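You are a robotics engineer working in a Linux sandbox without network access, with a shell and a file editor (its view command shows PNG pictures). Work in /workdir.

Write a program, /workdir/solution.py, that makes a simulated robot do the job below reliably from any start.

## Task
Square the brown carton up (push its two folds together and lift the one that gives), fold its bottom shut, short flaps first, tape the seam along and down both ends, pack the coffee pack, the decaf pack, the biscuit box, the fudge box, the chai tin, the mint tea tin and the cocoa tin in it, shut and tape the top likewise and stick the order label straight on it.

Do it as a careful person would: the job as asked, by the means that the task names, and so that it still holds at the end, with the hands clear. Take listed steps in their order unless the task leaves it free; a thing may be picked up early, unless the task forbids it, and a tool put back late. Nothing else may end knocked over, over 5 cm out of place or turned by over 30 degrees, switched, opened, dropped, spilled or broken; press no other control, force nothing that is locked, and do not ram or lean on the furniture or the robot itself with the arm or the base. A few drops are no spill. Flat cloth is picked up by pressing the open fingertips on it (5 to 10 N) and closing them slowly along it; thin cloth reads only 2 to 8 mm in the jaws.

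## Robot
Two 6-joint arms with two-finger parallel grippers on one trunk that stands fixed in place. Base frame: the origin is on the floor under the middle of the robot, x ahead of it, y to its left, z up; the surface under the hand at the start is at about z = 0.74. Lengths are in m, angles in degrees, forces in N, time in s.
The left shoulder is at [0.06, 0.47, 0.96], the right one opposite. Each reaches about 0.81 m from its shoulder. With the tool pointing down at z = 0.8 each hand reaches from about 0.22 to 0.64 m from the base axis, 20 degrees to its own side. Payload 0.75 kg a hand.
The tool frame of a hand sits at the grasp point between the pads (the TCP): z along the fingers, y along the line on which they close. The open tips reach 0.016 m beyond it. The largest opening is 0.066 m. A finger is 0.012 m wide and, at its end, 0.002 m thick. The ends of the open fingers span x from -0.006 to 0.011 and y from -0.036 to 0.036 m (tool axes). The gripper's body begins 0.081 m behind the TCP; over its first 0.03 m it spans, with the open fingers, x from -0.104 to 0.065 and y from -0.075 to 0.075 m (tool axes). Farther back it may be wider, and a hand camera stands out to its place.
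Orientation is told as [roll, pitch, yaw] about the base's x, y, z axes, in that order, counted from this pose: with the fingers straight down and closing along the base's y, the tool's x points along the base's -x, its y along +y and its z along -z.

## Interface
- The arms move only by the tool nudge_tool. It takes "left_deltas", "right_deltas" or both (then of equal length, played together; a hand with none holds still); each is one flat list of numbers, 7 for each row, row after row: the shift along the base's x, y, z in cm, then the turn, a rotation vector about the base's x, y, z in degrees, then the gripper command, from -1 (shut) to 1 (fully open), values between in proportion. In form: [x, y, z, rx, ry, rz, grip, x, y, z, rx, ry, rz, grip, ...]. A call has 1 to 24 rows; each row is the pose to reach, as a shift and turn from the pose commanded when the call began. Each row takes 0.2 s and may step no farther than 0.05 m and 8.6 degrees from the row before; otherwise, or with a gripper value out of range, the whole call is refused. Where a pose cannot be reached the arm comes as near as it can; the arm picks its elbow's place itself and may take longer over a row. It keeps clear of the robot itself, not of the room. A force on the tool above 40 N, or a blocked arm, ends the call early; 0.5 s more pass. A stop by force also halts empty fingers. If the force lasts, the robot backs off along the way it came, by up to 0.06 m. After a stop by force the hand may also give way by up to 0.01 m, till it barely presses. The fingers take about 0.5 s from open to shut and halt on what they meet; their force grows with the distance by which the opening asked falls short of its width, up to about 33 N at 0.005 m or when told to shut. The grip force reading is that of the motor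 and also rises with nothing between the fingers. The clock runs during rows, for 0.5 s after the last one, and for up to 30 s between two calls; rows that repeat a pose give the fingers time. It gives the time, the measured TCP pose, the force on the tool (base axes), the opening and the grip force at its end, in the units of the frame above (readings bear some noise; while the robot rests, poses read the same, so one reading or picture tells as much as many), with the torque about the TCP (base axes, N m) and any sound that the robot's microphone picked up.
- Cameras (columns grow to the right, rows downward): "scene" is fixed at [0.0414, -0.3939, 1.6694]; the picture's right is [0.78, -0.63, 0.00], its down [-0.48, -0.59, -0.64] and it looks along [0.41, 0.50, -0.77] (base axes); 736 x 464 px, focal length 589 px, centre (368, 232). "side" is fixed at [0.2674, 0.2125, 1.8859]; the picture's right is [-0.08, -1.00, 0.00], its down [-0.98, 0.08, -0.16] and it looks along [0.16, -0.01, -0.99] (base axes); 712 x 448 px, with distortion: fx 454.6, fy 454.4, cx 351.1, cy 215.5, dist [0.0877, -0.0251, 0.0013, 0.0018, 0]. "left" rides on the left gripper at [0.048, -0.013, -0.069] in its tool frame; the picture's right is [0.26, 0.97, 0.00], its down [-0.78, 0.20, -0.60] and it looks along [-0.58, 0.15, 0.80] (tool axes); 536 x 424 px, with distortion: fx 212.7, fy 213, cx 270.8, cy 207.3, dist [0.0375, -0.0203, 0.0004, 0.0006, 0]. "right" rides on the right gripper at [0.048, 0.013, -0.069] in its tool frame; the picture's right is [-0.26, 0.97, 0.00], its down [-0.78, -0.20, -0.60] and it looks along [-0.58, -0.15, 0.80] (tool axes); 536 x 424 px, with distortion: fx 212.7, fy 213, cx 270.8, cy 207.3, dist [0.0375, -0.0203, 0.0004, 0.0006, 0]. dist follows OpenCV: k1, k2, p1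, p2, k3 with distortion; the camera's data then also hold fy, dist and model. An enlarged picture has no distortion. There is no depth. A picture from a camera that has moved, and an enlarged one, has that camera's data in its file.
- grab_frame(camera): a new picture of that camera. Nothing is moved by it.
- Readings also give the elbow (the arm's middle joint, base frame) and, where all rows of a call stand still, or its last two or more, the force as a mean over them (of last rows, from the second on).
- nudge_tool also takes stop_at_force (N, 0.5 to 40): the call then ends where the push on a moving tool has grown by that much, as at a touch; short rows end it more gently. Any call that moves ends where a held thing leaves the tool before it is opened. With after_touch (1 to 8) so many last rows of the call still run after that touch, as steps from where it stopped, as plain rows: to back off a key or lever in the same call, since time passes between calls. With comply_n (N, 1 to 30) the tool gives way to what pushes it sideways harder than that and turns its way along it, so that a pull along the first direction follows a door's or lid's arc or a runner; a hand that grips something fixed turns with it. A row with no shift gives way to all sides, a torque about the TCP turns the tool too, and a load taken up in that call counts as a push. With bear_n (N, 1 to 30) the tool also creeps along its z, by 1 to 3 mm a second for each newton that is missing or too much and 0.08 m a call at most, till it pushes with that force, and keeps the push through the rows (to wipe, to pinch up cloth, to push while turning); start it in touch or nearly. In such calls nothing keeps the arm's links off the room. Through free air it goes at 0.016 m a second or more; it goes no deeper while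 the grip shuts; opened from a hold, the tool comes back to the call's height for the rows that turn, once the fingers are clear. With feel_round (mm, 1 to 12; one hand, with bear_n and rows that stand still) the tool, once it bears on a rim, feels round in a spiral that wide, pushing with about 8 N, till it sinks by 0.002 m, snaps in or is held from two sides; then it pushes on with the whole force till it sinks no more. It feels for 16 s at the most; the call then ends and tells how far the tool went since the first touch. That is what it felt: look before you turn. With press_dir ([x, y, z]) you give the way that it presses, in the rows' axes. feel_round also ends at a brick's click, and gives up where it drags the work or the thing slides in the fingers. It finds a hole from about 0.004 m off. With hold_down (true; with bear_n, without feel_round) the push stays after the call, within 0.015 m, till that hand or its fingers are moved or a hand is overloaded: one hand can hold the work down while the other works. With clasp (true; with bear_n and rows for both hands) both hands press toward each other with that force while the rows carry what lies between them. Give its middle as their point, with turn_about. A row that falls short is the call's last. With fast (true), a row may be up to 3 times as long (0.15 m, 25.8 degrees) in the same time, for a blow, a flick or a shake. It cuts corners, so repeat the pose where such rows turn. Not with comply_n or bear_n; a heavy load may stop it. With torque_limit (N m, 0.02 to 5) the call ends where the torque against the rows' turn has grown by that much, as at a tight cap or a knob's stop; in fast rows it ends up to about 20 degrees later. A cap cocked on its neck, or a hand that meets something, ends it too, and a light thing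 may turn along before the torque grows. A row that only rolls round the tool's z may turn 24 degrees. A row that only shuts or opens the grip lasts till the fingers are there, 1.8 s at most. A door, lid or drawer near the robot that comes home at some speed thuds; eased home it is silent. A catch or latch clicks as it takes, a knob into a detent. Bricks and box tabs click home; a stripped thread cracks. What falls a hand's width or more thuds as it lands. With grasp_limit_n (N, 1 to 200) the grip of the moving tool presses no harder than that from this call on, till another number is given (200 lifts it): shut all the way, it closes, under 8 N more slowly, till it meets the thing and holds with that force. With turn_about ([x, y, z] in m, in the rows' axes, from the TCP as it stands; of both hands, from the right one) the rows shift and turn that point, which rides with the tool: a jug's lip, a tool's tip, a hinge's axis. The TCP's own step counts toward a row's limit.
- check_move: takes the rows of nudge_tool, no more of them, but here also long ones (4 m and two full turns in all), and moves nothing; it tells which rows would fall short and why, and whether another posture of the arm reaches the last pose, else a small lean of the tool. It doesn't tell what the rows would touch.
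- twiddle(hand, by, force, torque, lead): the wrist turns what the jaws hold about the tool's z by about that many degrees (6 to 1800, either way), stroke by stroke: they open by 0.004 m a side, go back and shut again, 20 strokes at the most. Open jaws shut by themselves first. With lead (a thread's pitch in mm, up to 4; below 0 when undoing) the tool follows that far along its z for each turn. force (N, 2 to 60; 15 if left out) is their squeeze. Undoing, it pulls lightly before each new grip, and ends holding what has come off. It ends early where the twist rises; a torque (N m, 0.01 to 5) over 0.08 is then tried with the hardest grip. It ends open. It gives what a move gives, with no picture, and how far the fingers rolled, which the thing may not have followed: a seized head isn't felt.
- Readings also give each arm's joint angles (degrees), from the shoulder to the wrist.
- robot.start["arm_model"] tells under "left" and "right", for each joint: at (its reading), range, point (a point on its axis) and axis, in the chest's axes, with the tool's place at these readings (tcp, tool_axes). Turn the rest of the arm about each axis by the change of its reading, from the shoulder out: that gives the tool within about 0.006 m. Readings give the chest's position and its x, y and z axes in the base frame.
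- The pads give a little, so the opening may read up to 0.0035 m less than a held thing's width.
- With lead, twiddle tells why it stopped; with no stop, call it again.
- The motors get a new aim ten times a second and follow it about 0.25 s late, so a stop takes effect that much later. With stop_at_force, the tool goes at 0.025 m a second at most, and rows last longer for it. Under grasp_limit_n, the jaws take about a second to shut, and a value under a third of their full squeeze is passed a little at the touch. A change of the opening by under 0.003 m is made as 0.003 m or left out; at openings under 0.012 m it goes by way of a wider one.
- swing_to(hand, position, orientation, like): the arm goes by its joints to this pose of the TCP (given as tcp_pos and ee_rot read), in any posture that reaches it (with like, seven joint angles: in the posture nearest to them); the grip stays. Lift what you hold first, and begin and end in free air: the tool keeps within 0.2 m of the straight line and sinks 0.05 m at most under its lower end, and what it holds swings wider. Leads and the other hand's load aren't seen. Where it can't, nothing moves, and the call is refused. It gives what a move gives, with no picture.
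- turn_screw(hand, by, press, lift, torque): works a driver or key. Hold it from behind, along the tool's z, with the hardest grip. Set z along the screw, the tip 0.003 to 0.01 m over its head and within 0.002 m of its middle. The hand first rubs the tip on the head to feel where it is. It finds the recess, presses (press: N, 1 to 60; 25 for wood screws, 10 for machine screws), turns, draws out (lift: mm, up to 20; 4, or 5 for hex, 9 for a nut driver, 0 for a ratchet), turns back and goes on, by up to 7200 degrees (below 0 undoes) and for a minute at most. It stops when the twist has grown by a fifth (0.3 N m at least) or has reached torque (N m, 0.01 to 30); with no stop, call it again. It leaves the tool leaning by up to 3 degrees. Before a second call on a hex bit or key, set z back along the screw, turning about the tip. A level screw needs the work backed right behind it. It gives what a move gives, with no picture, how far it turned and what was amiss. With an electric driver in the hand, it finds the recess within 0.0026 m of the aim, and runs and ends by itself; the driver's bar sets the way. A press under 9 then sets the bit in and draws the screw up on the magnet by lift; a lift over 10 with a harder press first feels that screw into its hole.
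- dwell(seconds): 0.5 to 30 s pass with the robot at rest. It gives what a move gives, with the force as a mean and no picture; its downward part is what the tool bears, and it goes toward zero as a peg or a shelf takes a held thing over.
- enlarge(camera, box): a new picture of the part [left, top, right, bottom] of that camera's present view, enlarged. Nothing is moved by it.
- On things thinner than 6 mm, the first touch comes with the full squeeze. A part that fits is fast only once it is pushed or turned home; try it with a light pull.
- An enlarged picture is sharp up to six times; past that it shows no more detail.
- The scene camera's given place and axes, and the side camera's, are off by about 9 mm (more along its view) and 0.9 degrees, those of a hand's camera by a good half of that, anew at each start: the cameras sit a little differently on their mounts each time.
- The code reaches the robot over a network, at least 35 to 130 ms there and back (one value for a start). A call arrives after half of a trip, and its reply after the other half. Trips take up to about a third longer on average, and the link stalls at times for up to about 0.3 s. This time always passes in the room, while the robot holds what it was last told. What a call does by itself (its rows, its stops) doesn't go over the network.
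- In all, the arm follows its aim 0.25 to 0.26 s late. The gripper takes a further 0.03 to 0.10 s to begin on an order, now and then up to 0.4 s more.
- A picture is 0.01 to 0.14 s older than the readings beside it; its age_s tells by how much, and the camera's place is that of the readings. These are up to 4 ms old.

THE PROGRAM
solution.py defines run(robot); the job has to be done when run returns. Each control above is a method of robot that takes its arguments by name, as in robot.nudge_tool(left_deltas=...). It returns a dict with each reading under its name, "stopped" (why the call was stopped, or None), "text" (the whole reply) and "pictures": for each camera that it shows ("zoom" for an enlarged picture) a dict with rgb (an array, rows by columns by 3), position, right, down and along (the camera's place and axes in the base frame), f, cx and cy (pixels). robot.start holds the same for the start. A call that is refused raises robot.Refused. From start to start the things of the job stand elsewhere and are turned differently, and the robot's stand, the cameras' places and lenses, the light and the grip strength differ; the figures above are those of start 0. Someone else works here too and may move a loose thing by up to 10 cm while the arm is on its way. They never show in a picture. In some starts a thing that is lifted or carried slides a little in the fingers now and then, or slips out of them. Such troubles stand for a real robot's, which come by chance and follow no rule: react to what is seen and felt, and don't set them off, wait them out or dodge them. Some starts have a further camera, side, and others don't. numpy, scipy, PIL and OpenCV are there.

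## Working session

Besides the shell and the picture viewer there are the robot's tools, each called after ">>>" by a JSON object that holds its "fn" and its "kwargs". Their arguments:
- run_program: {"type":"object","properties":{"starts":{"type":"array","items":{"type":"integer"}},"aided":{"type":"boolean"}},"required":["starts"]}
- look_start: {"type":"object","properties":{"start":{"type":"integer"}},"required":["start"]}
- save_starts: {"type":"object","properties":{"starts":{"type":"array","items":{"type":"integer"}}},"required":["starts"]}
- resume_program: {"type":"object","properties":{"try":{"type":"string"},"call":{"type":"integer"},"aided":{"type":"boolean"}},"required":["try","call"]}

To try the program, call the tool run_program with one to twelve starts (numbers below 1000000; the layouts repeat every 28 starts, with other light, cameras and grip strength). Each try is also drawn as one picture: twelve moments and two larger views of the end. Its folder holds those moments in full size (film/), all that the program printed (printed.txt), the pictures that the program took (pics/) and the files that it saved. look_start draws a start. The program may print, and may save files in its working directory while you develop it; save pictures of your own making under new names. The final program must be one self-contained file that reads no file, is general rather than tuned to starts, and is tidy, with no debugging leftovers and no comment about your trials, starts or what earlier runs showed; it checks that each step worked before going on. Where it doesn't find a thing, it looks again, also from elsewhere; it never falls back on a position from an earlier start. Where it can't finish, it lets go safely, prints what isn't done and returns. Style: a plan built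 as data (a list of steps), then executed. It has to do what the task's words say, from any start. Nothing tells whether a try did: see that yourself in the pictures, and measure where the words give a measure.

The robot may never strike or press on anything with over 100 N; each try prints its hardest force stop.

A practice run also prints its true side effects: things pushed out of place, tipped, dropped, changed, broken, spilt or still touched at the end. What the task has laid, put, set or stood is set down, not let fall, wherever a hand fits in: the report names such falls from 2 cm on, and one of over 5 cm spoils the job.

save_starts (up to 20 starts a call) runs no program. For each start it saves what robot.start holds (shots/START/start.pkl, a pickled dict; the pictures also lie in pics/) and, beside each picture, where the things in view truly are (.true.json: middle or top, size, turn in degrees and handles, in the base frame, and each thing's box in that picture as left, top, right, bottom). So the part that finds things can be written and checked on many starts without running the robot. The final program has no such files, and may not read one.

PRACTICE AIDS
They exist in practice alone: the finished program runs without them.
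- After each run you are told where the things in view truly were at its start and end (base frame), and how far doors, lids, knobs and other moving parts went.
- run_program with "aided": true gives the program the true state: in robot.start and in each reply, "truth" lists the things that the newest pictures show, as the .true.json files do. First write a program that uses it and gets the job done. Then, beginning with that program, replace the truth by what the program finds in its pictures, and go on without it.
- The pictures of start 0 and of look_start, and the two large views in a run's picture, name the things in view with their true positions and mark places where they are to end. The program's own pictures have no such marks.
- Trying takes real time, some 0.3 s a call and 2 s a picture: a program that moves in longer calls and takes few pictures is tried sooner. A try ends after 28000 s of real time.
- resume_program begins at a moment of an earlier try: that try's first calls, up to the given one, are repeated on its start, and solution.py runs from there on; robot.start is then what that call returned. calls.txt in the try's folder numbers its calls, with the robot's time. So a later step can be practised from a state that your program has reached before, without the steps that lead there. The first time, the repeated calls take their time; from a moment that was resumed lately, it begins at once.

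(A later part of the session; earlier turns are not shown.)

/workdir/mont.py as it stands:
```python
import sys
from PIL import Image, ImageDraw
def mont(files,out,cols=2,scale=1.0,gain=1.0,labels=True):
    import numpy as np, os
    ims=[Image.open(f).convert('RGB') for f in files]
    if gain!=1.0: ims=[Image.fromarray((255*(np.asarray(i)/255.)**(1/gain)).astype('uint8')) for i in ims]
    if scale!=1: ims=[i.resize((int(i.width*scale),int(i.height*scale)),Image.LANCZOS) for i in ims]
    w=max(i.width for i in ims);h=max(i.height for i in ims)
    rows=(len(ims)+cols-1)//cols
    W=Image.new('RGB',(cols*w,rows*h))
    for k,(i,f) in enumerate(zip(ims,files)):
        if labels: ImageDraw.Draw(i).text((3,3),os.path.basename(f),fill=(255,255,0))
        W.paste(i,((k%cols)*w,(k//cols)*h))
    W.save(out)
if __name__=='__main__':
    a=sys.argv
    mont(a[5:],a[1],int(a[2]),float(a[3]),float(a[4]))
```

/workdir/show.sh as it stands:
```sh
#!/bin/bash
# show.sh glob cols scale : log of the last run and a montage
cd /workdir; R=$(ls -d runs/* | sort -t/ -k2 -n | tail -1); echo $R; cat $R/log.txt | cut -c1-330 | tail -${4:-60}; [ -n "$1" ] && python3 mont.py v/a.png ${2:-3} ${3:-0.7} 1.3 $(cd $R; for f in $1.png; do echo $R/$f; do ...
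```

```bash
cd /workdir && ./show.sh 'a?' 2 0.8 | sed 's/| l s.* | r/| r/'
```

```text
runs/030_start6
[37, 36, 36, 34, 32, 29, 25, 22, 19]
4.626626172474076
pre t=9.4 | r s(5,0,-2) p(470,-329,779) e(-1,0,-1) r0.5 F(-4,1,2) o65.9
in t=10.7 | l s(3,-6,8) p(357,-68,760) e(-1,0,0) r0.4 F(-3,8,3) o0.0
pin t=13.0 | l s(3,-6,8) p(363,-68,754) e(1,-1,-1) r0.2 F(-1,0,6) o0.0
    box ([0.514, -0.036, 0.742], -93.0, 0) backB=0.0 backW=178.0 frontB=-0.0 leftB=0.1 leftW=2.0
lift t=15.7 | r s(5,0,-2) p(473,-313,805) e(3,-9,-3) r1.2 F(6,-2,-7) o65.9
    box ([0.514, -0.035, 0.742], -93.0, 0) backB=0.0 backW=168.9 frontB=-0.0 leftB=0.1 rightB=-0.0 rightT=-0.0
90 t=19.7 | r s(5,0,-2) p(476,-160,926) e(5,-7,-4) r1.2 F(-4,-5,1) o65.9
    box ([0.515, -0.034, 0.742], -93.0, 0) backB=0.0 backW=94.1 frontB=0.0 rightB=-0.0 rightT=-0.0 rightW=86.0
120 t=22.3 | r s(5,0,-2) p(476,-88,900) e(5,-6,-4) r1.1 F(-5,-5,2) o65.9
    box ([0.515, -0.034, 0.742], -93.0, 0) backB=0.0 backW=62.9 frontB=-0.0 rightB=-0.0 rightT=-0.0 rightW=117.1
100 t=24.6 | r s(5,0,-2) p(475,-131,914) e(4,-3,-5) r0.8 F(6,4,-4) o65.9
    box ([0.515, -0.034, 0.742], -93.0, 0) backB=0.0 backW=82.4 frontB=-0.0 rightB=-0.0 rightT=-0.0 rightW=97.6
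80 t=26.7 | r s(5,0,-2) p(474,-179,912) e(3,-2,-4) r0.5 F(8,2,-3) o65.9
    box ([0.515, -0.034, 0.742], -93.0, 0) backB=0.0 backW=102.4 frontB=-0.0 rightB=-0.0 rightT=-0.0 rightW=77.6
60 t=28.7 | r s(5,0,-2) p(474,-223,897) e(3,-1,-1) r0.6 F(2,0,3) o65.9
    box ([0.515, -0.034, 0.742], -93.0, 0) backB=0.0 backW=121.6 frontB=-0.0 leftB=0.1 rightB=-0.0 rightW=58.4
140 t=32.9 | r s(5,0,-2) p(479,-50,876) e(9,-7,1) r1.1 F(-6,-9,9) o65.8
    box ([0.517, -0.03, 0.742], -92.0, 0) backB=0.0 backW=45.0 frontB=-0.0 rightB=0.0 rightT=-0.0 rightW=135.0
120 t=34.9 | r s(5,0,-2) p(474,-85,895) e(4,-3,-9) r0.8 F(6,4,-4) o65.9
    box ([0.517, -0.03, 0.742], -92.0, 0) backB=0.0 backW=62.6 frontB=-0.0 rightB=0.0 rightT=-0.0 rightW=117.4
100 t=36.9 | r s(5,0,-2) p(474,-130,913) e(3,-2,-6) r0.8 F(5,3,-4) o65.9
    box ([0.517, -0.03, 0.742], -92.0, 0) backB=0.0 backW=83.4 frontB=-0.0 rightB=0.0 rightT=-0.0 rightW=96.6
80 t=38.9 | r s(5,0,-2) p(473,-179,913) e(2,-2,-4) r0.6 F(8,3,-3) o65.9
    box ([0.517, -0.03, 0.742], -92.0, 0) backB=0.0 backW=103.7 frontB=-0.0 rightB=0.0 rightT=-0.0 rightW=76.3
60 t=40.9 | r s(5,0,-2) p(472,-223,897) e(1,-1,-1) r0.5 F(1,0,2) o65.9
    box ([0.517, -0.03, 0.742], -92.0, 0) backB=0.0 backW=106.9 frontB=-0.0 rightB=0.0 rightT=-0.0 rightW=73.1
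    box ([0.517, -0.03, 0.742], -92.0, 0) backB=0.0 backW=107.1 frontB=-0.0 rightB=0.0 rightT=-0.0 rightW=72.9
```

View /workdir/v/a.png

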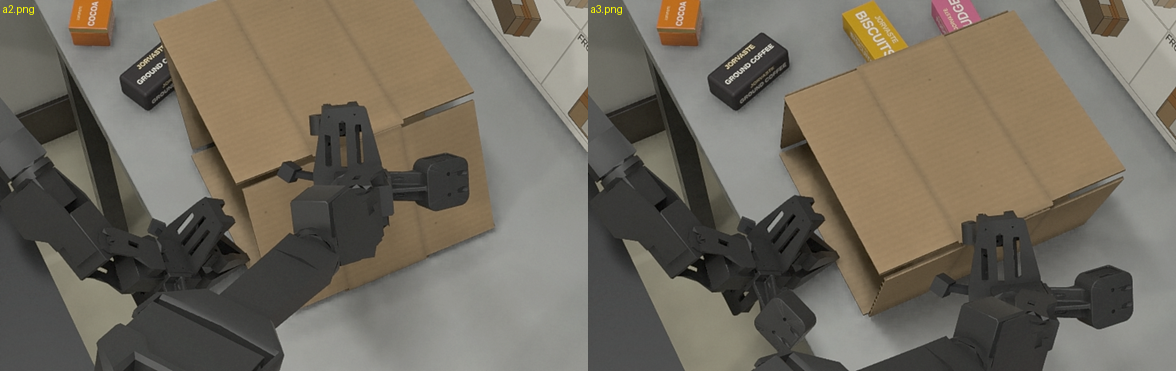

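```bash
cd /workdir && ls v | head -30; python3 - <<'E'
from PIL import Image
a=Image.open('/workdir/runs/024_start4/pics/004_right.png').crop((0,0,260,300)).rotate(180).resize((676,780),Image.BICUBIC)
b=Image.open('/workdir/runs/024_start4/pics/006_left.png').crop((30,0,310,220)).resize((993,780),Image.BICUBIC)
W=Image.new('RGB',(1669,780));W.paste(a,(0,0));W.paste(b,(676,0));W.resize((1251,585)).save('/workdir/v/a.png')
E
```

```text
a.png
b.png
scene6.png
side6.png
```

```bash
cd /workdir; ls; wc -l src/*; cat build.sh show.sh; cat src/core.py
```

```text
__pycache__
build.sh
cal
calib1.py
mont.py
pics
runs
shots
show.sh
solution.py
src
start0
t1.py
t10.py
t11.py
t12.py
t13.py
t14.py
t15.py
t16.py
t17.py
t2.py
t3.py
t4.py
t5.py
t6.py
t7.py
t8.py
t9.py
tools.py
truecal.pkl
v
   83 src/calib.py
  184 src/core.py
   83 src/dev.py
   25 src/exp.py
   99 src/rig.py
  283 src/see.py
  757 total
#!/bin/bash
# build.sh file... : concatenates src files into solution.py
cd /workdir; for f in "$@"; do cat src/$f.py; echo; echo; done > solution.py; python3 -m py_compile solution.py
#!/bin/bash
# show.sh glob cols scale : log of the last run and a montage
cd /workdir; R=$(ls -d runs/* | sort -t/ -k2 -n | tail -1); echo $R; cat $R/log.txt | cut -c1-330 | tail -${4:-60}; [ -n "$1" ] && python3 mont.py v/a.png ${2:-3} ${3:-0.7} 1.3 $(cd $R; for f in $1.png; do echo $R/$f; done)
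import math
import numpy as np
import cv2
from scipy.spatial.transform import Rotation
from scipy.spatial import ConvexHull

# ---------------------------------------------------------------- geometry

X, Y, Z = np.eye(3)
DOWN = np.diag([-1.0, 1.0, -1.0])


def vec(*a):
    return np.array(a, float)


def unit(v):
    v = np.asarray(v, float)
    return v / np.linalg.norm(v)


def norm(v):
    return float(np.linalg.norm(v))


def from_turn(v):
    """The rotation of a rotation vector in degrees."""
    return cv2.Rodrigues(np.radians(v))[0]


def rot(axis, deg):
    return from_turn(unit(axis) * deg)


def turn_of(R):
    """The rotation vector of a rotation, in degrees."""
    return np.degrees(Rotation.from_matrix(R).as_rotvec())


def heading(deg):
    return vec(math.cos(math.radians(deg)), math.sin(math.radians(deg)), 0.0)


def wrap(deg, period=360.0):
    return (deg + period / 2) % period - period / 2


class Pose:
    """A rigid transform: a point and three axes (the columns of R)."""

    def __init__(self, p=(0, 0, 0), R=None):
        self.p = np.array(p, float)
        self.R = np.eye(3) if R is None else np.array(R, float)

    def __matmul__(self, other):
        if isinstance(other, Pose):
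            return Pose(self.p + self.R @ other.p, self.R @ other.R)
        return np.asarray(other, float) @ self.R.T + self.p

    def inv(self):
        return Pose(-self.R.T @ self.p, self.R.T)

    def shifted(self, d):
        return Pose(self.p + d, self.R)

    def turned(self, axis, deg, about=None):
        about = self.p if about is None else about
        Q = rot(axis, deg)
        return Pose(about + Q @ (self.p - about), Q @ self.R)

    def toward(self, other, t):
        return Pose(self.p + t * (other.p - self.p), from_turn(t * turn_of(other.R @ self.R.T)) @ self.R)

    def gap(self, other):
        return norm(other.p - self.p), norm(turn_of(other.R @ self.R.T))


def tool_axes(along, closing):
    """Tool axes with the fingers along one direction, closing as near as can be along another."""
    z = unit(along)
    y = unit(closing - z * np.dot(closing, z))
    return np.column_stack([np.cross(y, z), y, z])


# ---------------------------------------------------------------- arms

UPPER_ARM, UPPER_BEND, FOREARM, HAND = 0.3059, 11.31, 0.300, 0.200
JOINT_DRAG = vec(0.13, 0.62, 0.40, 0.28, 0.18, 0.22)  # degrees by which friction holds each joint back
JOINT_STIFFNESS = vec(4.0, 7.0, 4.7, 2.0, 2.0, 1.0)  # N m for each degree
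# the corners of the hand's rail, its two cameras and its motor, in tool axes
HAND_HULL = np.array([[x, y, z] for x in (-0.02, 0.02) for y in (-0.075, -0.04, 0.04, 0.075) for z in (-0.081, -0.111)]
                     + [[0.065, y, z] for y in (-0.025, 0.025) for z in (-0.06, -0.095)]
                     + [[x, y, z] for x in (-0.104, -0.065) for y in (-0.025, 0.025) for z in (-0.095, -0.145)]
                     + [[x, y, z] for x in (-0.035, 0.035) for y in (-0.035, 0.035) for z in (-0.14, -0.19, -0.235)])
BEAM_FRONT, BEAM_TOP = 0.16, 0.85  # the beam that carries the arms
JOINT_RANGE = np.array([[-175, 175], [-104, 70], [2, 178], [-175, 175], [-105, 126], [-175, 175]], float)


class Arm:
    """One arm: its kinematics, its last reading and the pose that it is told to hold."""

    def __init__(self, name, start):
        self.name = name
        self.side = 1.0 if name == "left" else -1.0
        self.shoulder = np.array(start["arm_model"][name]["point"][1]) + start["chest position"]
        self.offsets, self.lens = np.zeros(6), Pose()
        self.read(start)
        self.aim, self.sent = self.pose, self.told
        self.sag, self.sense, self.load = np.zeros(6), np.zeros(6), np.zeros(3)
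        self.grip = 1.0 if self.opening > 0.06 else -1.0

    def read(self, reply):
        get = lambda key: reply[self.name + "_" + key]
        self.told = Pose(get("tcp_pos"), Rotation.from_euler("xyz", get("ee_rot"), degrees=True).as_matrix() @ DOWN)
        self.joints = np.delete(np.array(get("joint angles"), float), 2)
        self.pose = self.correction(self.joints) @ self.told
        self.force = np.array(get("force"), float)
        self.torque = np.array(get("ft_torque"), float)
        self.opening = get("opening")

    def correction(self, q):
        """What the joints' offsets do to the tool's pose in this posture."""
        return self.chain(q + self.offsets)[2] @ self.chain(q)[2].inv()

    def posture(self, pose, near):
        """The joint readings, nearest to the given ones, at which the tool truly has this pose."""
        q = min(self.postures(pose)[0], key=lambda q: np.abs(wrap(q - near)).sum())
        return q - self.offsets

    def give(self, q, force):
        """By how much the joints give way when the tool pushes with a force."""
        if not force.any():
            return np.zeros(6)
        at = self.chain(q)[2].p
        return vec(*[(self.chain(q + step)[2].p - at) @ force for step in np.degrees(1e-4) * np.eye(6)]) / 1e-4 / JOINT_STIFFNESS

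    def order(self, pose, force, before):
        """The pose to command, so that the tool truly gets to this one and pushes there with a force, and its posture."""
        q = self.posture(pose, before)
        self.sense = np.clip(self.sense + wrap(q - before) / 0.1, -1, 1)
        lead = self.chain(q + JOINT_DRAG * self.sense + self.give(q, force))[2] @ self.chain(q + self.offsets)[2].inv()
        order = lead @ pose
        return Pose(order.p + self.sag[:3], from_turn(self.sag[3:]) @ order.R), q

    def learn_sag(self):
        """Takes what a free move fell short by as the arm's sag."""
        miss = np.r_[self.aim.p - self.pose.p, turn_of(self.aim.R @ self.pose.R.T)]
        most = vec(0.012, 0.012, 0.03, 6, 6, 6)
        self.sag = np.clip(self.sag + 0.8 * miss, -most, most)

    def slack(self, pose):
        """How many degrees (or thrice as many millimetres) the arm has to spare at this pose; below 0 it can't take it."""
        (q, _), span = self.postures(pose)
        hull = pose @ HAND_HULL
        beam = np.maximum(hull[:, 0] - BEAM_FRONT, hull[:, 2] - BEAM_TOP).min()
        return min((q - JOINT_RANGE[:, 0]).min(), (JOINT_RANGE[:, 1] - q).min(), q[4] - 8,
                   (UPPER_ARM + FOREARM - 0.008 - span) / 0.003, beam / 0.003)

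    def chain(self, q):
        """The elbow, the wrist and the tool pose at these joint angles."""
        base = rot(Z, -self.side * q[0])
        elbow = self.shoulder + base @ rot(Y, q[1] + UPPER_BEND) @ Z * UPPER_ARM
        fore = base @ rot(Y, q[1] + q[2])
        wrist = elbow + fore @ Z * FOREARM
        R = fore @ rot(Z, -self.side * q[3]) @ rot(Y, q[4]) @ rot(Z, -self.side * q[5])
        return elbow, wrist, Pose(wrist + R @ Z * HAND, R)

    def postures(self, pose):
        """The two sets of joint angles (elbow up) that give a tool pose, and how far the wrist is stretched out."""
        w = pose.p - pose.R[:, 2] * HAND - self.shoulder
        span = norm(w)
        d = min(max(span, 0.05), UPPER_ARM + FOREARM - 1e-6)
        yaw = math.degrees(math.atan2(w[1], w[0]))
        lean = math.degrees(math.atan2(math.hypot(w[0], w[1]), w[2]))
        inner = math.degrees(math.acos((UPPER_ARM ** 2 + d * d - FOREARM ** 2) / (2 * UPPER_ARM * d)))
        bend = math.degrees(math.acos((d * d - UPPER_ARM ** 2 - FOREARM ** 2) / (2 * UPPER_ARM * FOREARM)))
        q1, q2 = lean - inner - UPPER_BEND, bend + UPPER_BEND
        M = (rot(Z, yaw) @ rot(Y, q1 + q2)).T @ pose.R
        b = math.degrees(math.acos(min(1.0, max(-1.0, M[2, 2]))))
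        a = math.degrees(math.atan2(M[1, 2], M[0, 2]))
        c = math.degrees(math.atan2(M[2, 1], -M[2, 0]))
        s = -self.side
        return [vec(s * yaw, q1, q2, wrap(s * a), b, wrap(s * c)),
                vec(s * yaw, q1, q2, wrap(s * a + 180), -b, wrap(s * c + 180))], span
```

```bash
cd /workdir; cat src/rig.py src/dev.py src/exp.py
```

```text
# ---------------------------------------------------------------- moving

ROW_TIME, MOST_ROWS = 0.2, 24


class Rig:
    """Moves the two arms along paths of absolute poses."""

    def __init__(self, robot):
        self.robot = robot
        self.left, self.right = Arm("left", robot.start), Arm("right", robot.start)
        self.arms = [self.left, self.right]
        self.reply = robot.start

    def take(self, reply):
        self.reply = reply
        for arm in self.arms:
            arm.read(reply)
        stopped = reply.get("stopped") or ("out of reach" if "out of reach" in reply["text"] else None)
        if stopped:
            for arm in self.arms:
                arm.aim, arm.sent, arm.sense, arm.load = arm.pose, arm.told, np.zeros(6), np.zeros(3)
        return stopped

    def play(self, rows, touching=(), **options):
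        """Plays {arm: [(pose, grip, force), ...]}; gives the reason if it was stopped."""
        count = max(len(r) for r in rows.values())
        calls = -(-count // MOST_ROWS)
        size = -(-count // calls)
        for first in range(0, count, size):
            args = dict(options)
            for arm, own in rows.items():
                own = (own + [own[-1]] * count)[first:min(first + size, count)]
                numbers, q = [], arm.posture(arm.aim if arm in touching else arm.pose, arm.joints)
                for pose, grip, force in own:
                    order, q = arm.order(pose, force, q)
                    numbers += [*(100 * (order.p - arm.sent.p)), *turn_of(order.R @ arm.sent.R.T), grip]
                args[arm.name + "_deltas"] = [float(v) for v in numbers]
                arm.aim, arm.sent, arm.grip, arm.load = pose, order, grip, force
            stopped = self.take(self.robot.nudge_tool(**args))
            if stopped:
                return stopped
        for arm in rows:
            if arm not in touching:
                arm.learn_sag()
        return None

    def follow(self, paths, speed=0.2, spin=40.0, grips=None, loads=None, hold=0, **options):
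        """Moves arms in step through {arm: [pose, ...]}, at so many m/s and degrees/s at most.

        An arm in `loads` comes to push with that force on its first leg and goes on so; the others let up on it.
        """
        rows = {arm: [] for arm in paths}
        legs = max(len(p) for p in paths.values())
        way = {arm: [arm.aim] + list(p) + [p[-1]] * (legs - len(p)) for arm, p in paths.items()}
        load = {arm: np.array((loads or {}).get(arm, np.zeros(3)), float) for arm in paths}
        lengths = [max(max(w[k].gap(w[k + 1])[0] / (speed * ROW_TIME), w[k].gap(w[k + 1])[1] / (spin * ROW_TIME))
                       for w in way.values()) for k in range(legs)]
        lengths[0] = max(lengths[0], *[norm(load[arm] - arm.load) / 3 for arm in paths])
        for k, length in enumerate(lengths):
            n = max(1, math.ceil(length - 1e-6))
            for arm, w in way.items():
                grip = (grips or {}).get(arm, arm.grip)
                for t in np.arange(1, n + 1) / n:
                    rows[arm].append((w[k].toward(w[k + 1], t), grip, load[arm] + (k == 0) * (1 - t) * (arm.load - load[arm])))
        for r in rows.values():
            r += [r[-1]] * hold
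        return self.play(rows, **options)

    def move(self, arm, *poses, grip=None, load=None, **options):
        return self.follow({arm: poses}, grips={} if grip is None else {arm: grip}, loads={} if load is None else {arm: load}, **options)

    def push(self, arm, *poses, speed=0.05, **options):
        """A move in touch with something."""
        return self.move(arm, *poses, speed=speed, touching=[arm], **options)

    def settle(self, *arms, within=0.0015):
        """Trims free arms onto their aims."""
        for _ in range(3):
            off = [arm for arm in arms if norm(arm.aim.p - arm.pose.p) > within]
            if not off or self.follow({arm: [arm.aim] for arm in off}):
                break

    def joint_way(self, arm, pose, q=None):
        """Poses along the straight way, in joint angles, to a pose."""
        first = arm.posture(arm.aim, arm.joints) + arm.offsets
        if q is None:
            q = arm.postures(pose)[0][0]
        n = max(1, math.ceil(np.abs(q - first).max() / 6))
        return [arm.chain(first + (q - first) * k / n)[2] for k in range(1, n)] + [pose]

    def swing(self, goals, **options):
        """Takes arms by their joints to {arm: pose}."""
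        return self.follow({arm: self.joint_way(arm, pose) for arm, pose in goals.items()}, **options)

    def look(self, camera):
        self.shot = self.robot.grab_frame(camera=camera)
        arm = next((arm for arm in self.arms if arm.name == camera), None)
        return View(self.shot["pictures"][camera], arm)
import time, json, pickle
from PIL import Image
np.set_printoptions(precision=4, suppress=True, linewidth=200)
def ints(v): return '(' + ','.join(str(int(round(x))) for x in v) + ')'
def st(rig, tag='', who='lr'):
    s = '%s t=%.1f' % (tag, rig.reply.get('time', -1))
    for a in rig.arms:
        if a.name[0] in who: s += ' | %s s%s p%s e%s r%.1f F%s o%.1f' % (a.name[0], ints(1000*a.sag[:3]), ints(1000*a.pose.p), ints(1000*(a.pose.p - a.aim.p)), a.pose.gap(a.aim)[1], ints(a.force), 1000*a.opening)
    print(s)
def truth(rig):
    return {t['name']: t for t in (rig.shot.get('truth') or [])}
def snap(rig, cam, name, box=None):
    r = rig.robot.enlarge(camera=cam, box=[int(b) for b in box]) if box is not None else rig.robot.grab_frame(camera=cam)
    rig.shot = r
    p = r['pictures']['zoom' if box is not None else cam]
    Image.fromarray(p['rgb']).save(name + '.png')
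    pickle.dump(dict(pic=p, truth=r.get('truth'), arms={a.name: (a.pose.p, a.pose.R, a.joints, a.opening) for a in rig.arms}), open(name + '.pkl', 'wb'))
    return View(p)
def zoom(rig, cam, name, at, size):
    v = View(rig.robot.start['pictures'][cam]) if cam in rig.robot.start.get('pictures', {}) else getattr(rig, '_v' + cam, None)
    if v is None:
        v = rig.look(cam); setattr(rig, '_v' + cam, v)
    c = v.project(at)[0]; h = size / 2 * v.K[0, 0] / norm(v.pose.p - at)
    H, W = v.rgb.shape[:2]
    return snap(rig, cam, name, [max(0, c[0] - h * 1.5), max(0, c[1] - h), min(W, c[0] + h * 1.5), min(H, c[1] + h)])
import builtins
_log = open('log.txt', 'w')
def print(*a, **k):
    builtins.print(*a, **k, file=_log); _log.flush()
def cal4(rig):
    rig.left.offsets=vec(-1.2,0.1,-0.2,2.6,1.3,-3.0); rig.right.offsets=vec(1.1,0.2,-0.2,-2.6,-0.8,4.6)
    for a in rig.arms: a.read(rig.reply); a.aim=a.pose
def parts(rig, cam=None):
    if cam: rig.look(cam)
    T=truth(rig); c=T.get('brown carton')
    f=lambda t:'%s y%d t%d'%(ints(1000*np.array(t['centre'])),t['yaw'],t['tilt'])
    print('    box', f(c) if c else None, ' '.join(sorted('%s=%d'%(k.replace('brown carton ','').replace(' bottom flap','B').replace(' top flap','T').replace(' wall','W'),round(t['now'])) for k,t in T.items() if 'now' in t)), *['gun '+f(t) for k,t in T.items() if 'gun' in k])
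class Quit(Exception): pass
def run(robot):
    try: experiment(robot)
    except Quit: pass
_take = Rig.take
def _take2(self, reply):
    extra = [l for l in reply['text'].split('\n') if not l.startswith(('time:', 'left_', 'right_', 'chest')) and 'joints allow' not in l and 'stops so far' not in l]
    if extra: print('  >> t=%.1f' % reply.get('time', -1), ' / '.join(extra)[:200])
    r=_take(self, reply)
    if r and not getattr(self,'lax',False):
        st(self,'STOP'); snap(self,'scene','a9'); ang(self,None); raise Quit()
    return r
Rig.take = _take2
def ang(rig, cam='right'):
    if cam: rig.look(cam)
    T=truth(rig); c=T.get('brown carton')
    print('    box', c and (c['centre'], c['yaw'], c['tilt']), ' '.join(sorted('%s=%.1f'%(k.replace('brown carton ','').replace(' bottom flap','B').replace(' top flap','T').replace(' wall','W'),t['now']) for k,t in T.items() if 'now' in t)))
def hz(rig, cam, name, at, half):
    v=rig.look(cam); c=v.project(at)[0]
    return snap(rig,cam,name,[max(0,c[0]-half*1.25),max(0,c[1]-half),min(536,c[0]+half*1.25),min(424,c[1]+half)])
def tip(p, d, closing):
    d = unit(d); return Pose(np.array(p) - 0.016 * d, tool_axes(d, closing))
def lean(tilt, toward):
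    """finger direction: tilted from straight down toward a heading"""
    return heading(toward)*math.sin(math.radians(tilt))-Z*math.cos(math.radians(tilt))
def finger(p, d, closing, off):
    R=tool_axes(d, closing); return Pose(np.array(p)-R@vec(0.0025,off,0.016),R)
def frame(rig):
    t=truth(rig)['brown carton']; return Pose(vec(t['centre'][0],t['centre'][1],0.74),rot(Z,t['yaw']+90))
def cal(rig):
    import glob
    key=np.array(rig.robot.start['pictures']['scene']['position']) if 'scene' in rig.robot.start.get('pictures',{}) and 'START' not in globals() else None
    for f in glob.glob('/workdir/cal/*.pkl'):
        d=pickle.load(open(f,'rb'))
        if (f.endswith('/%d.pkl'%START) if key is None else norm(key-d['key'])<1e-6):
            for a in rig.arms:
                c=d[a.name]; a.offsets,a.lens,a.grey,a.clear,a.tips=c['offsets'],Pose(c['lp'],from_turn(c['lr'])),c['grey'],c['clear'],c['tips']
                a.read(rig.reply); a.aim=a.pose
            return
    raise Exception('no cal')
_read = Arm.read; READS=[]
def _read2(self, reply):
    _read(self, reply)
    if hasattr(self,'sent'):
        READS.append((self.name,self.joints,self.told.p,self.told.R,self.sent.p,self.sent.R,self.force,self.torque,reply.get('stopped'))); pickle.dump(READS,open('reads.pkl','wb'))
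Arm.read=_read2
def experiment(robot):
    rig = Rig(robot); L, R = rig.arms; cal(rig); rig.shot=robot.start
    F=frame(rig); yaw=math.degrees(math.atan2(F.R[1,0],F.R[0,0]))
    d=F.R@lean(49,0); up=F.R@unit(vec(1,0,1))
    pin=lambda x,z,y=-0.03: finger(F@vec(-0.137+x,y,z),d,up,-0.002)
    hook=lambda y,z: finger(F@vec(-0.035,-0.29+y,z),lean(50,70+yaw),heading(70+yaw),-0.034)
    def arc(a,r=0.16,out=0.006):
        c,s=math.cos(math.radians(a)),math.sin(math.radians(a))
        return hook(0.17-r*c-out*s,0.0035+r*s-out*c)
    print([int(R.slack(arc(a))) for a in range(10,140,15)])
    print(L.slack(pin(-0.012,0.01)))
    rig.swing({L:pin(-0.015,0.06),R:hook(-0.015,0.06)},grips={L:-1})
    rig.follow({L:[pin(-0.012,0.0075)],R:[hook(-0.012,0.004)]},speed=0.1); rig.settle(L,R); st(rig,'pre')
    rig.push(L,pin(0.005,0.0075),speed=0.03); st(rig,'in','l'); rig.push(L,pin(0.010,0.003),speed=0.02); rig.push(L,L.aim,load=-8*Z); st(rig,'pin','l'); ang(rig,'scene')
    rig.push(R,hook(0.008,0.0045),arc(12),speed=0.03); st(rig,'lift'); ang(rig,'scene')
    rig.push(R,*[arc(a) for a in (20,30,40)],*[arc(a,0.15) for a in (50,60,70,80,90)],speed=0.08); st(rig,'90'); ang(rig,'scene')
    rig.push(R,*[arc(a,0.14) for a in (100,110,120)],speed=0.06); st(rig,'120'); ang(rig,'scene')
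    zoom(rig,'scene','a2',F@vec(-0.05,-0.0,0.08),0.4)
    for a in (100,80,60):
        rig.push(R,arc(a+10,0.14),arc(a,0.14),speed=0.06); st(rig,str(a)); ang(rig,'scene')
    rig.push(R,*[arc(a,0.14) for a in (70,80,90,100,110,120,130,140)],speed=0.08); st(rig,'140'); ang(rig,'scene')
    for a in (120,100,80,60):
        rig.push(R,arc(a+10,0.14),arc(a,0.14),speed=0.06); st(rig,str(a)); ang(rig,'scene')
    zoom(rig,'scene','a3',F@vec(-0.05,-0.0,0.08),0.4)
    robot.dwell(seconds=3); ang(rig,'scene')
```

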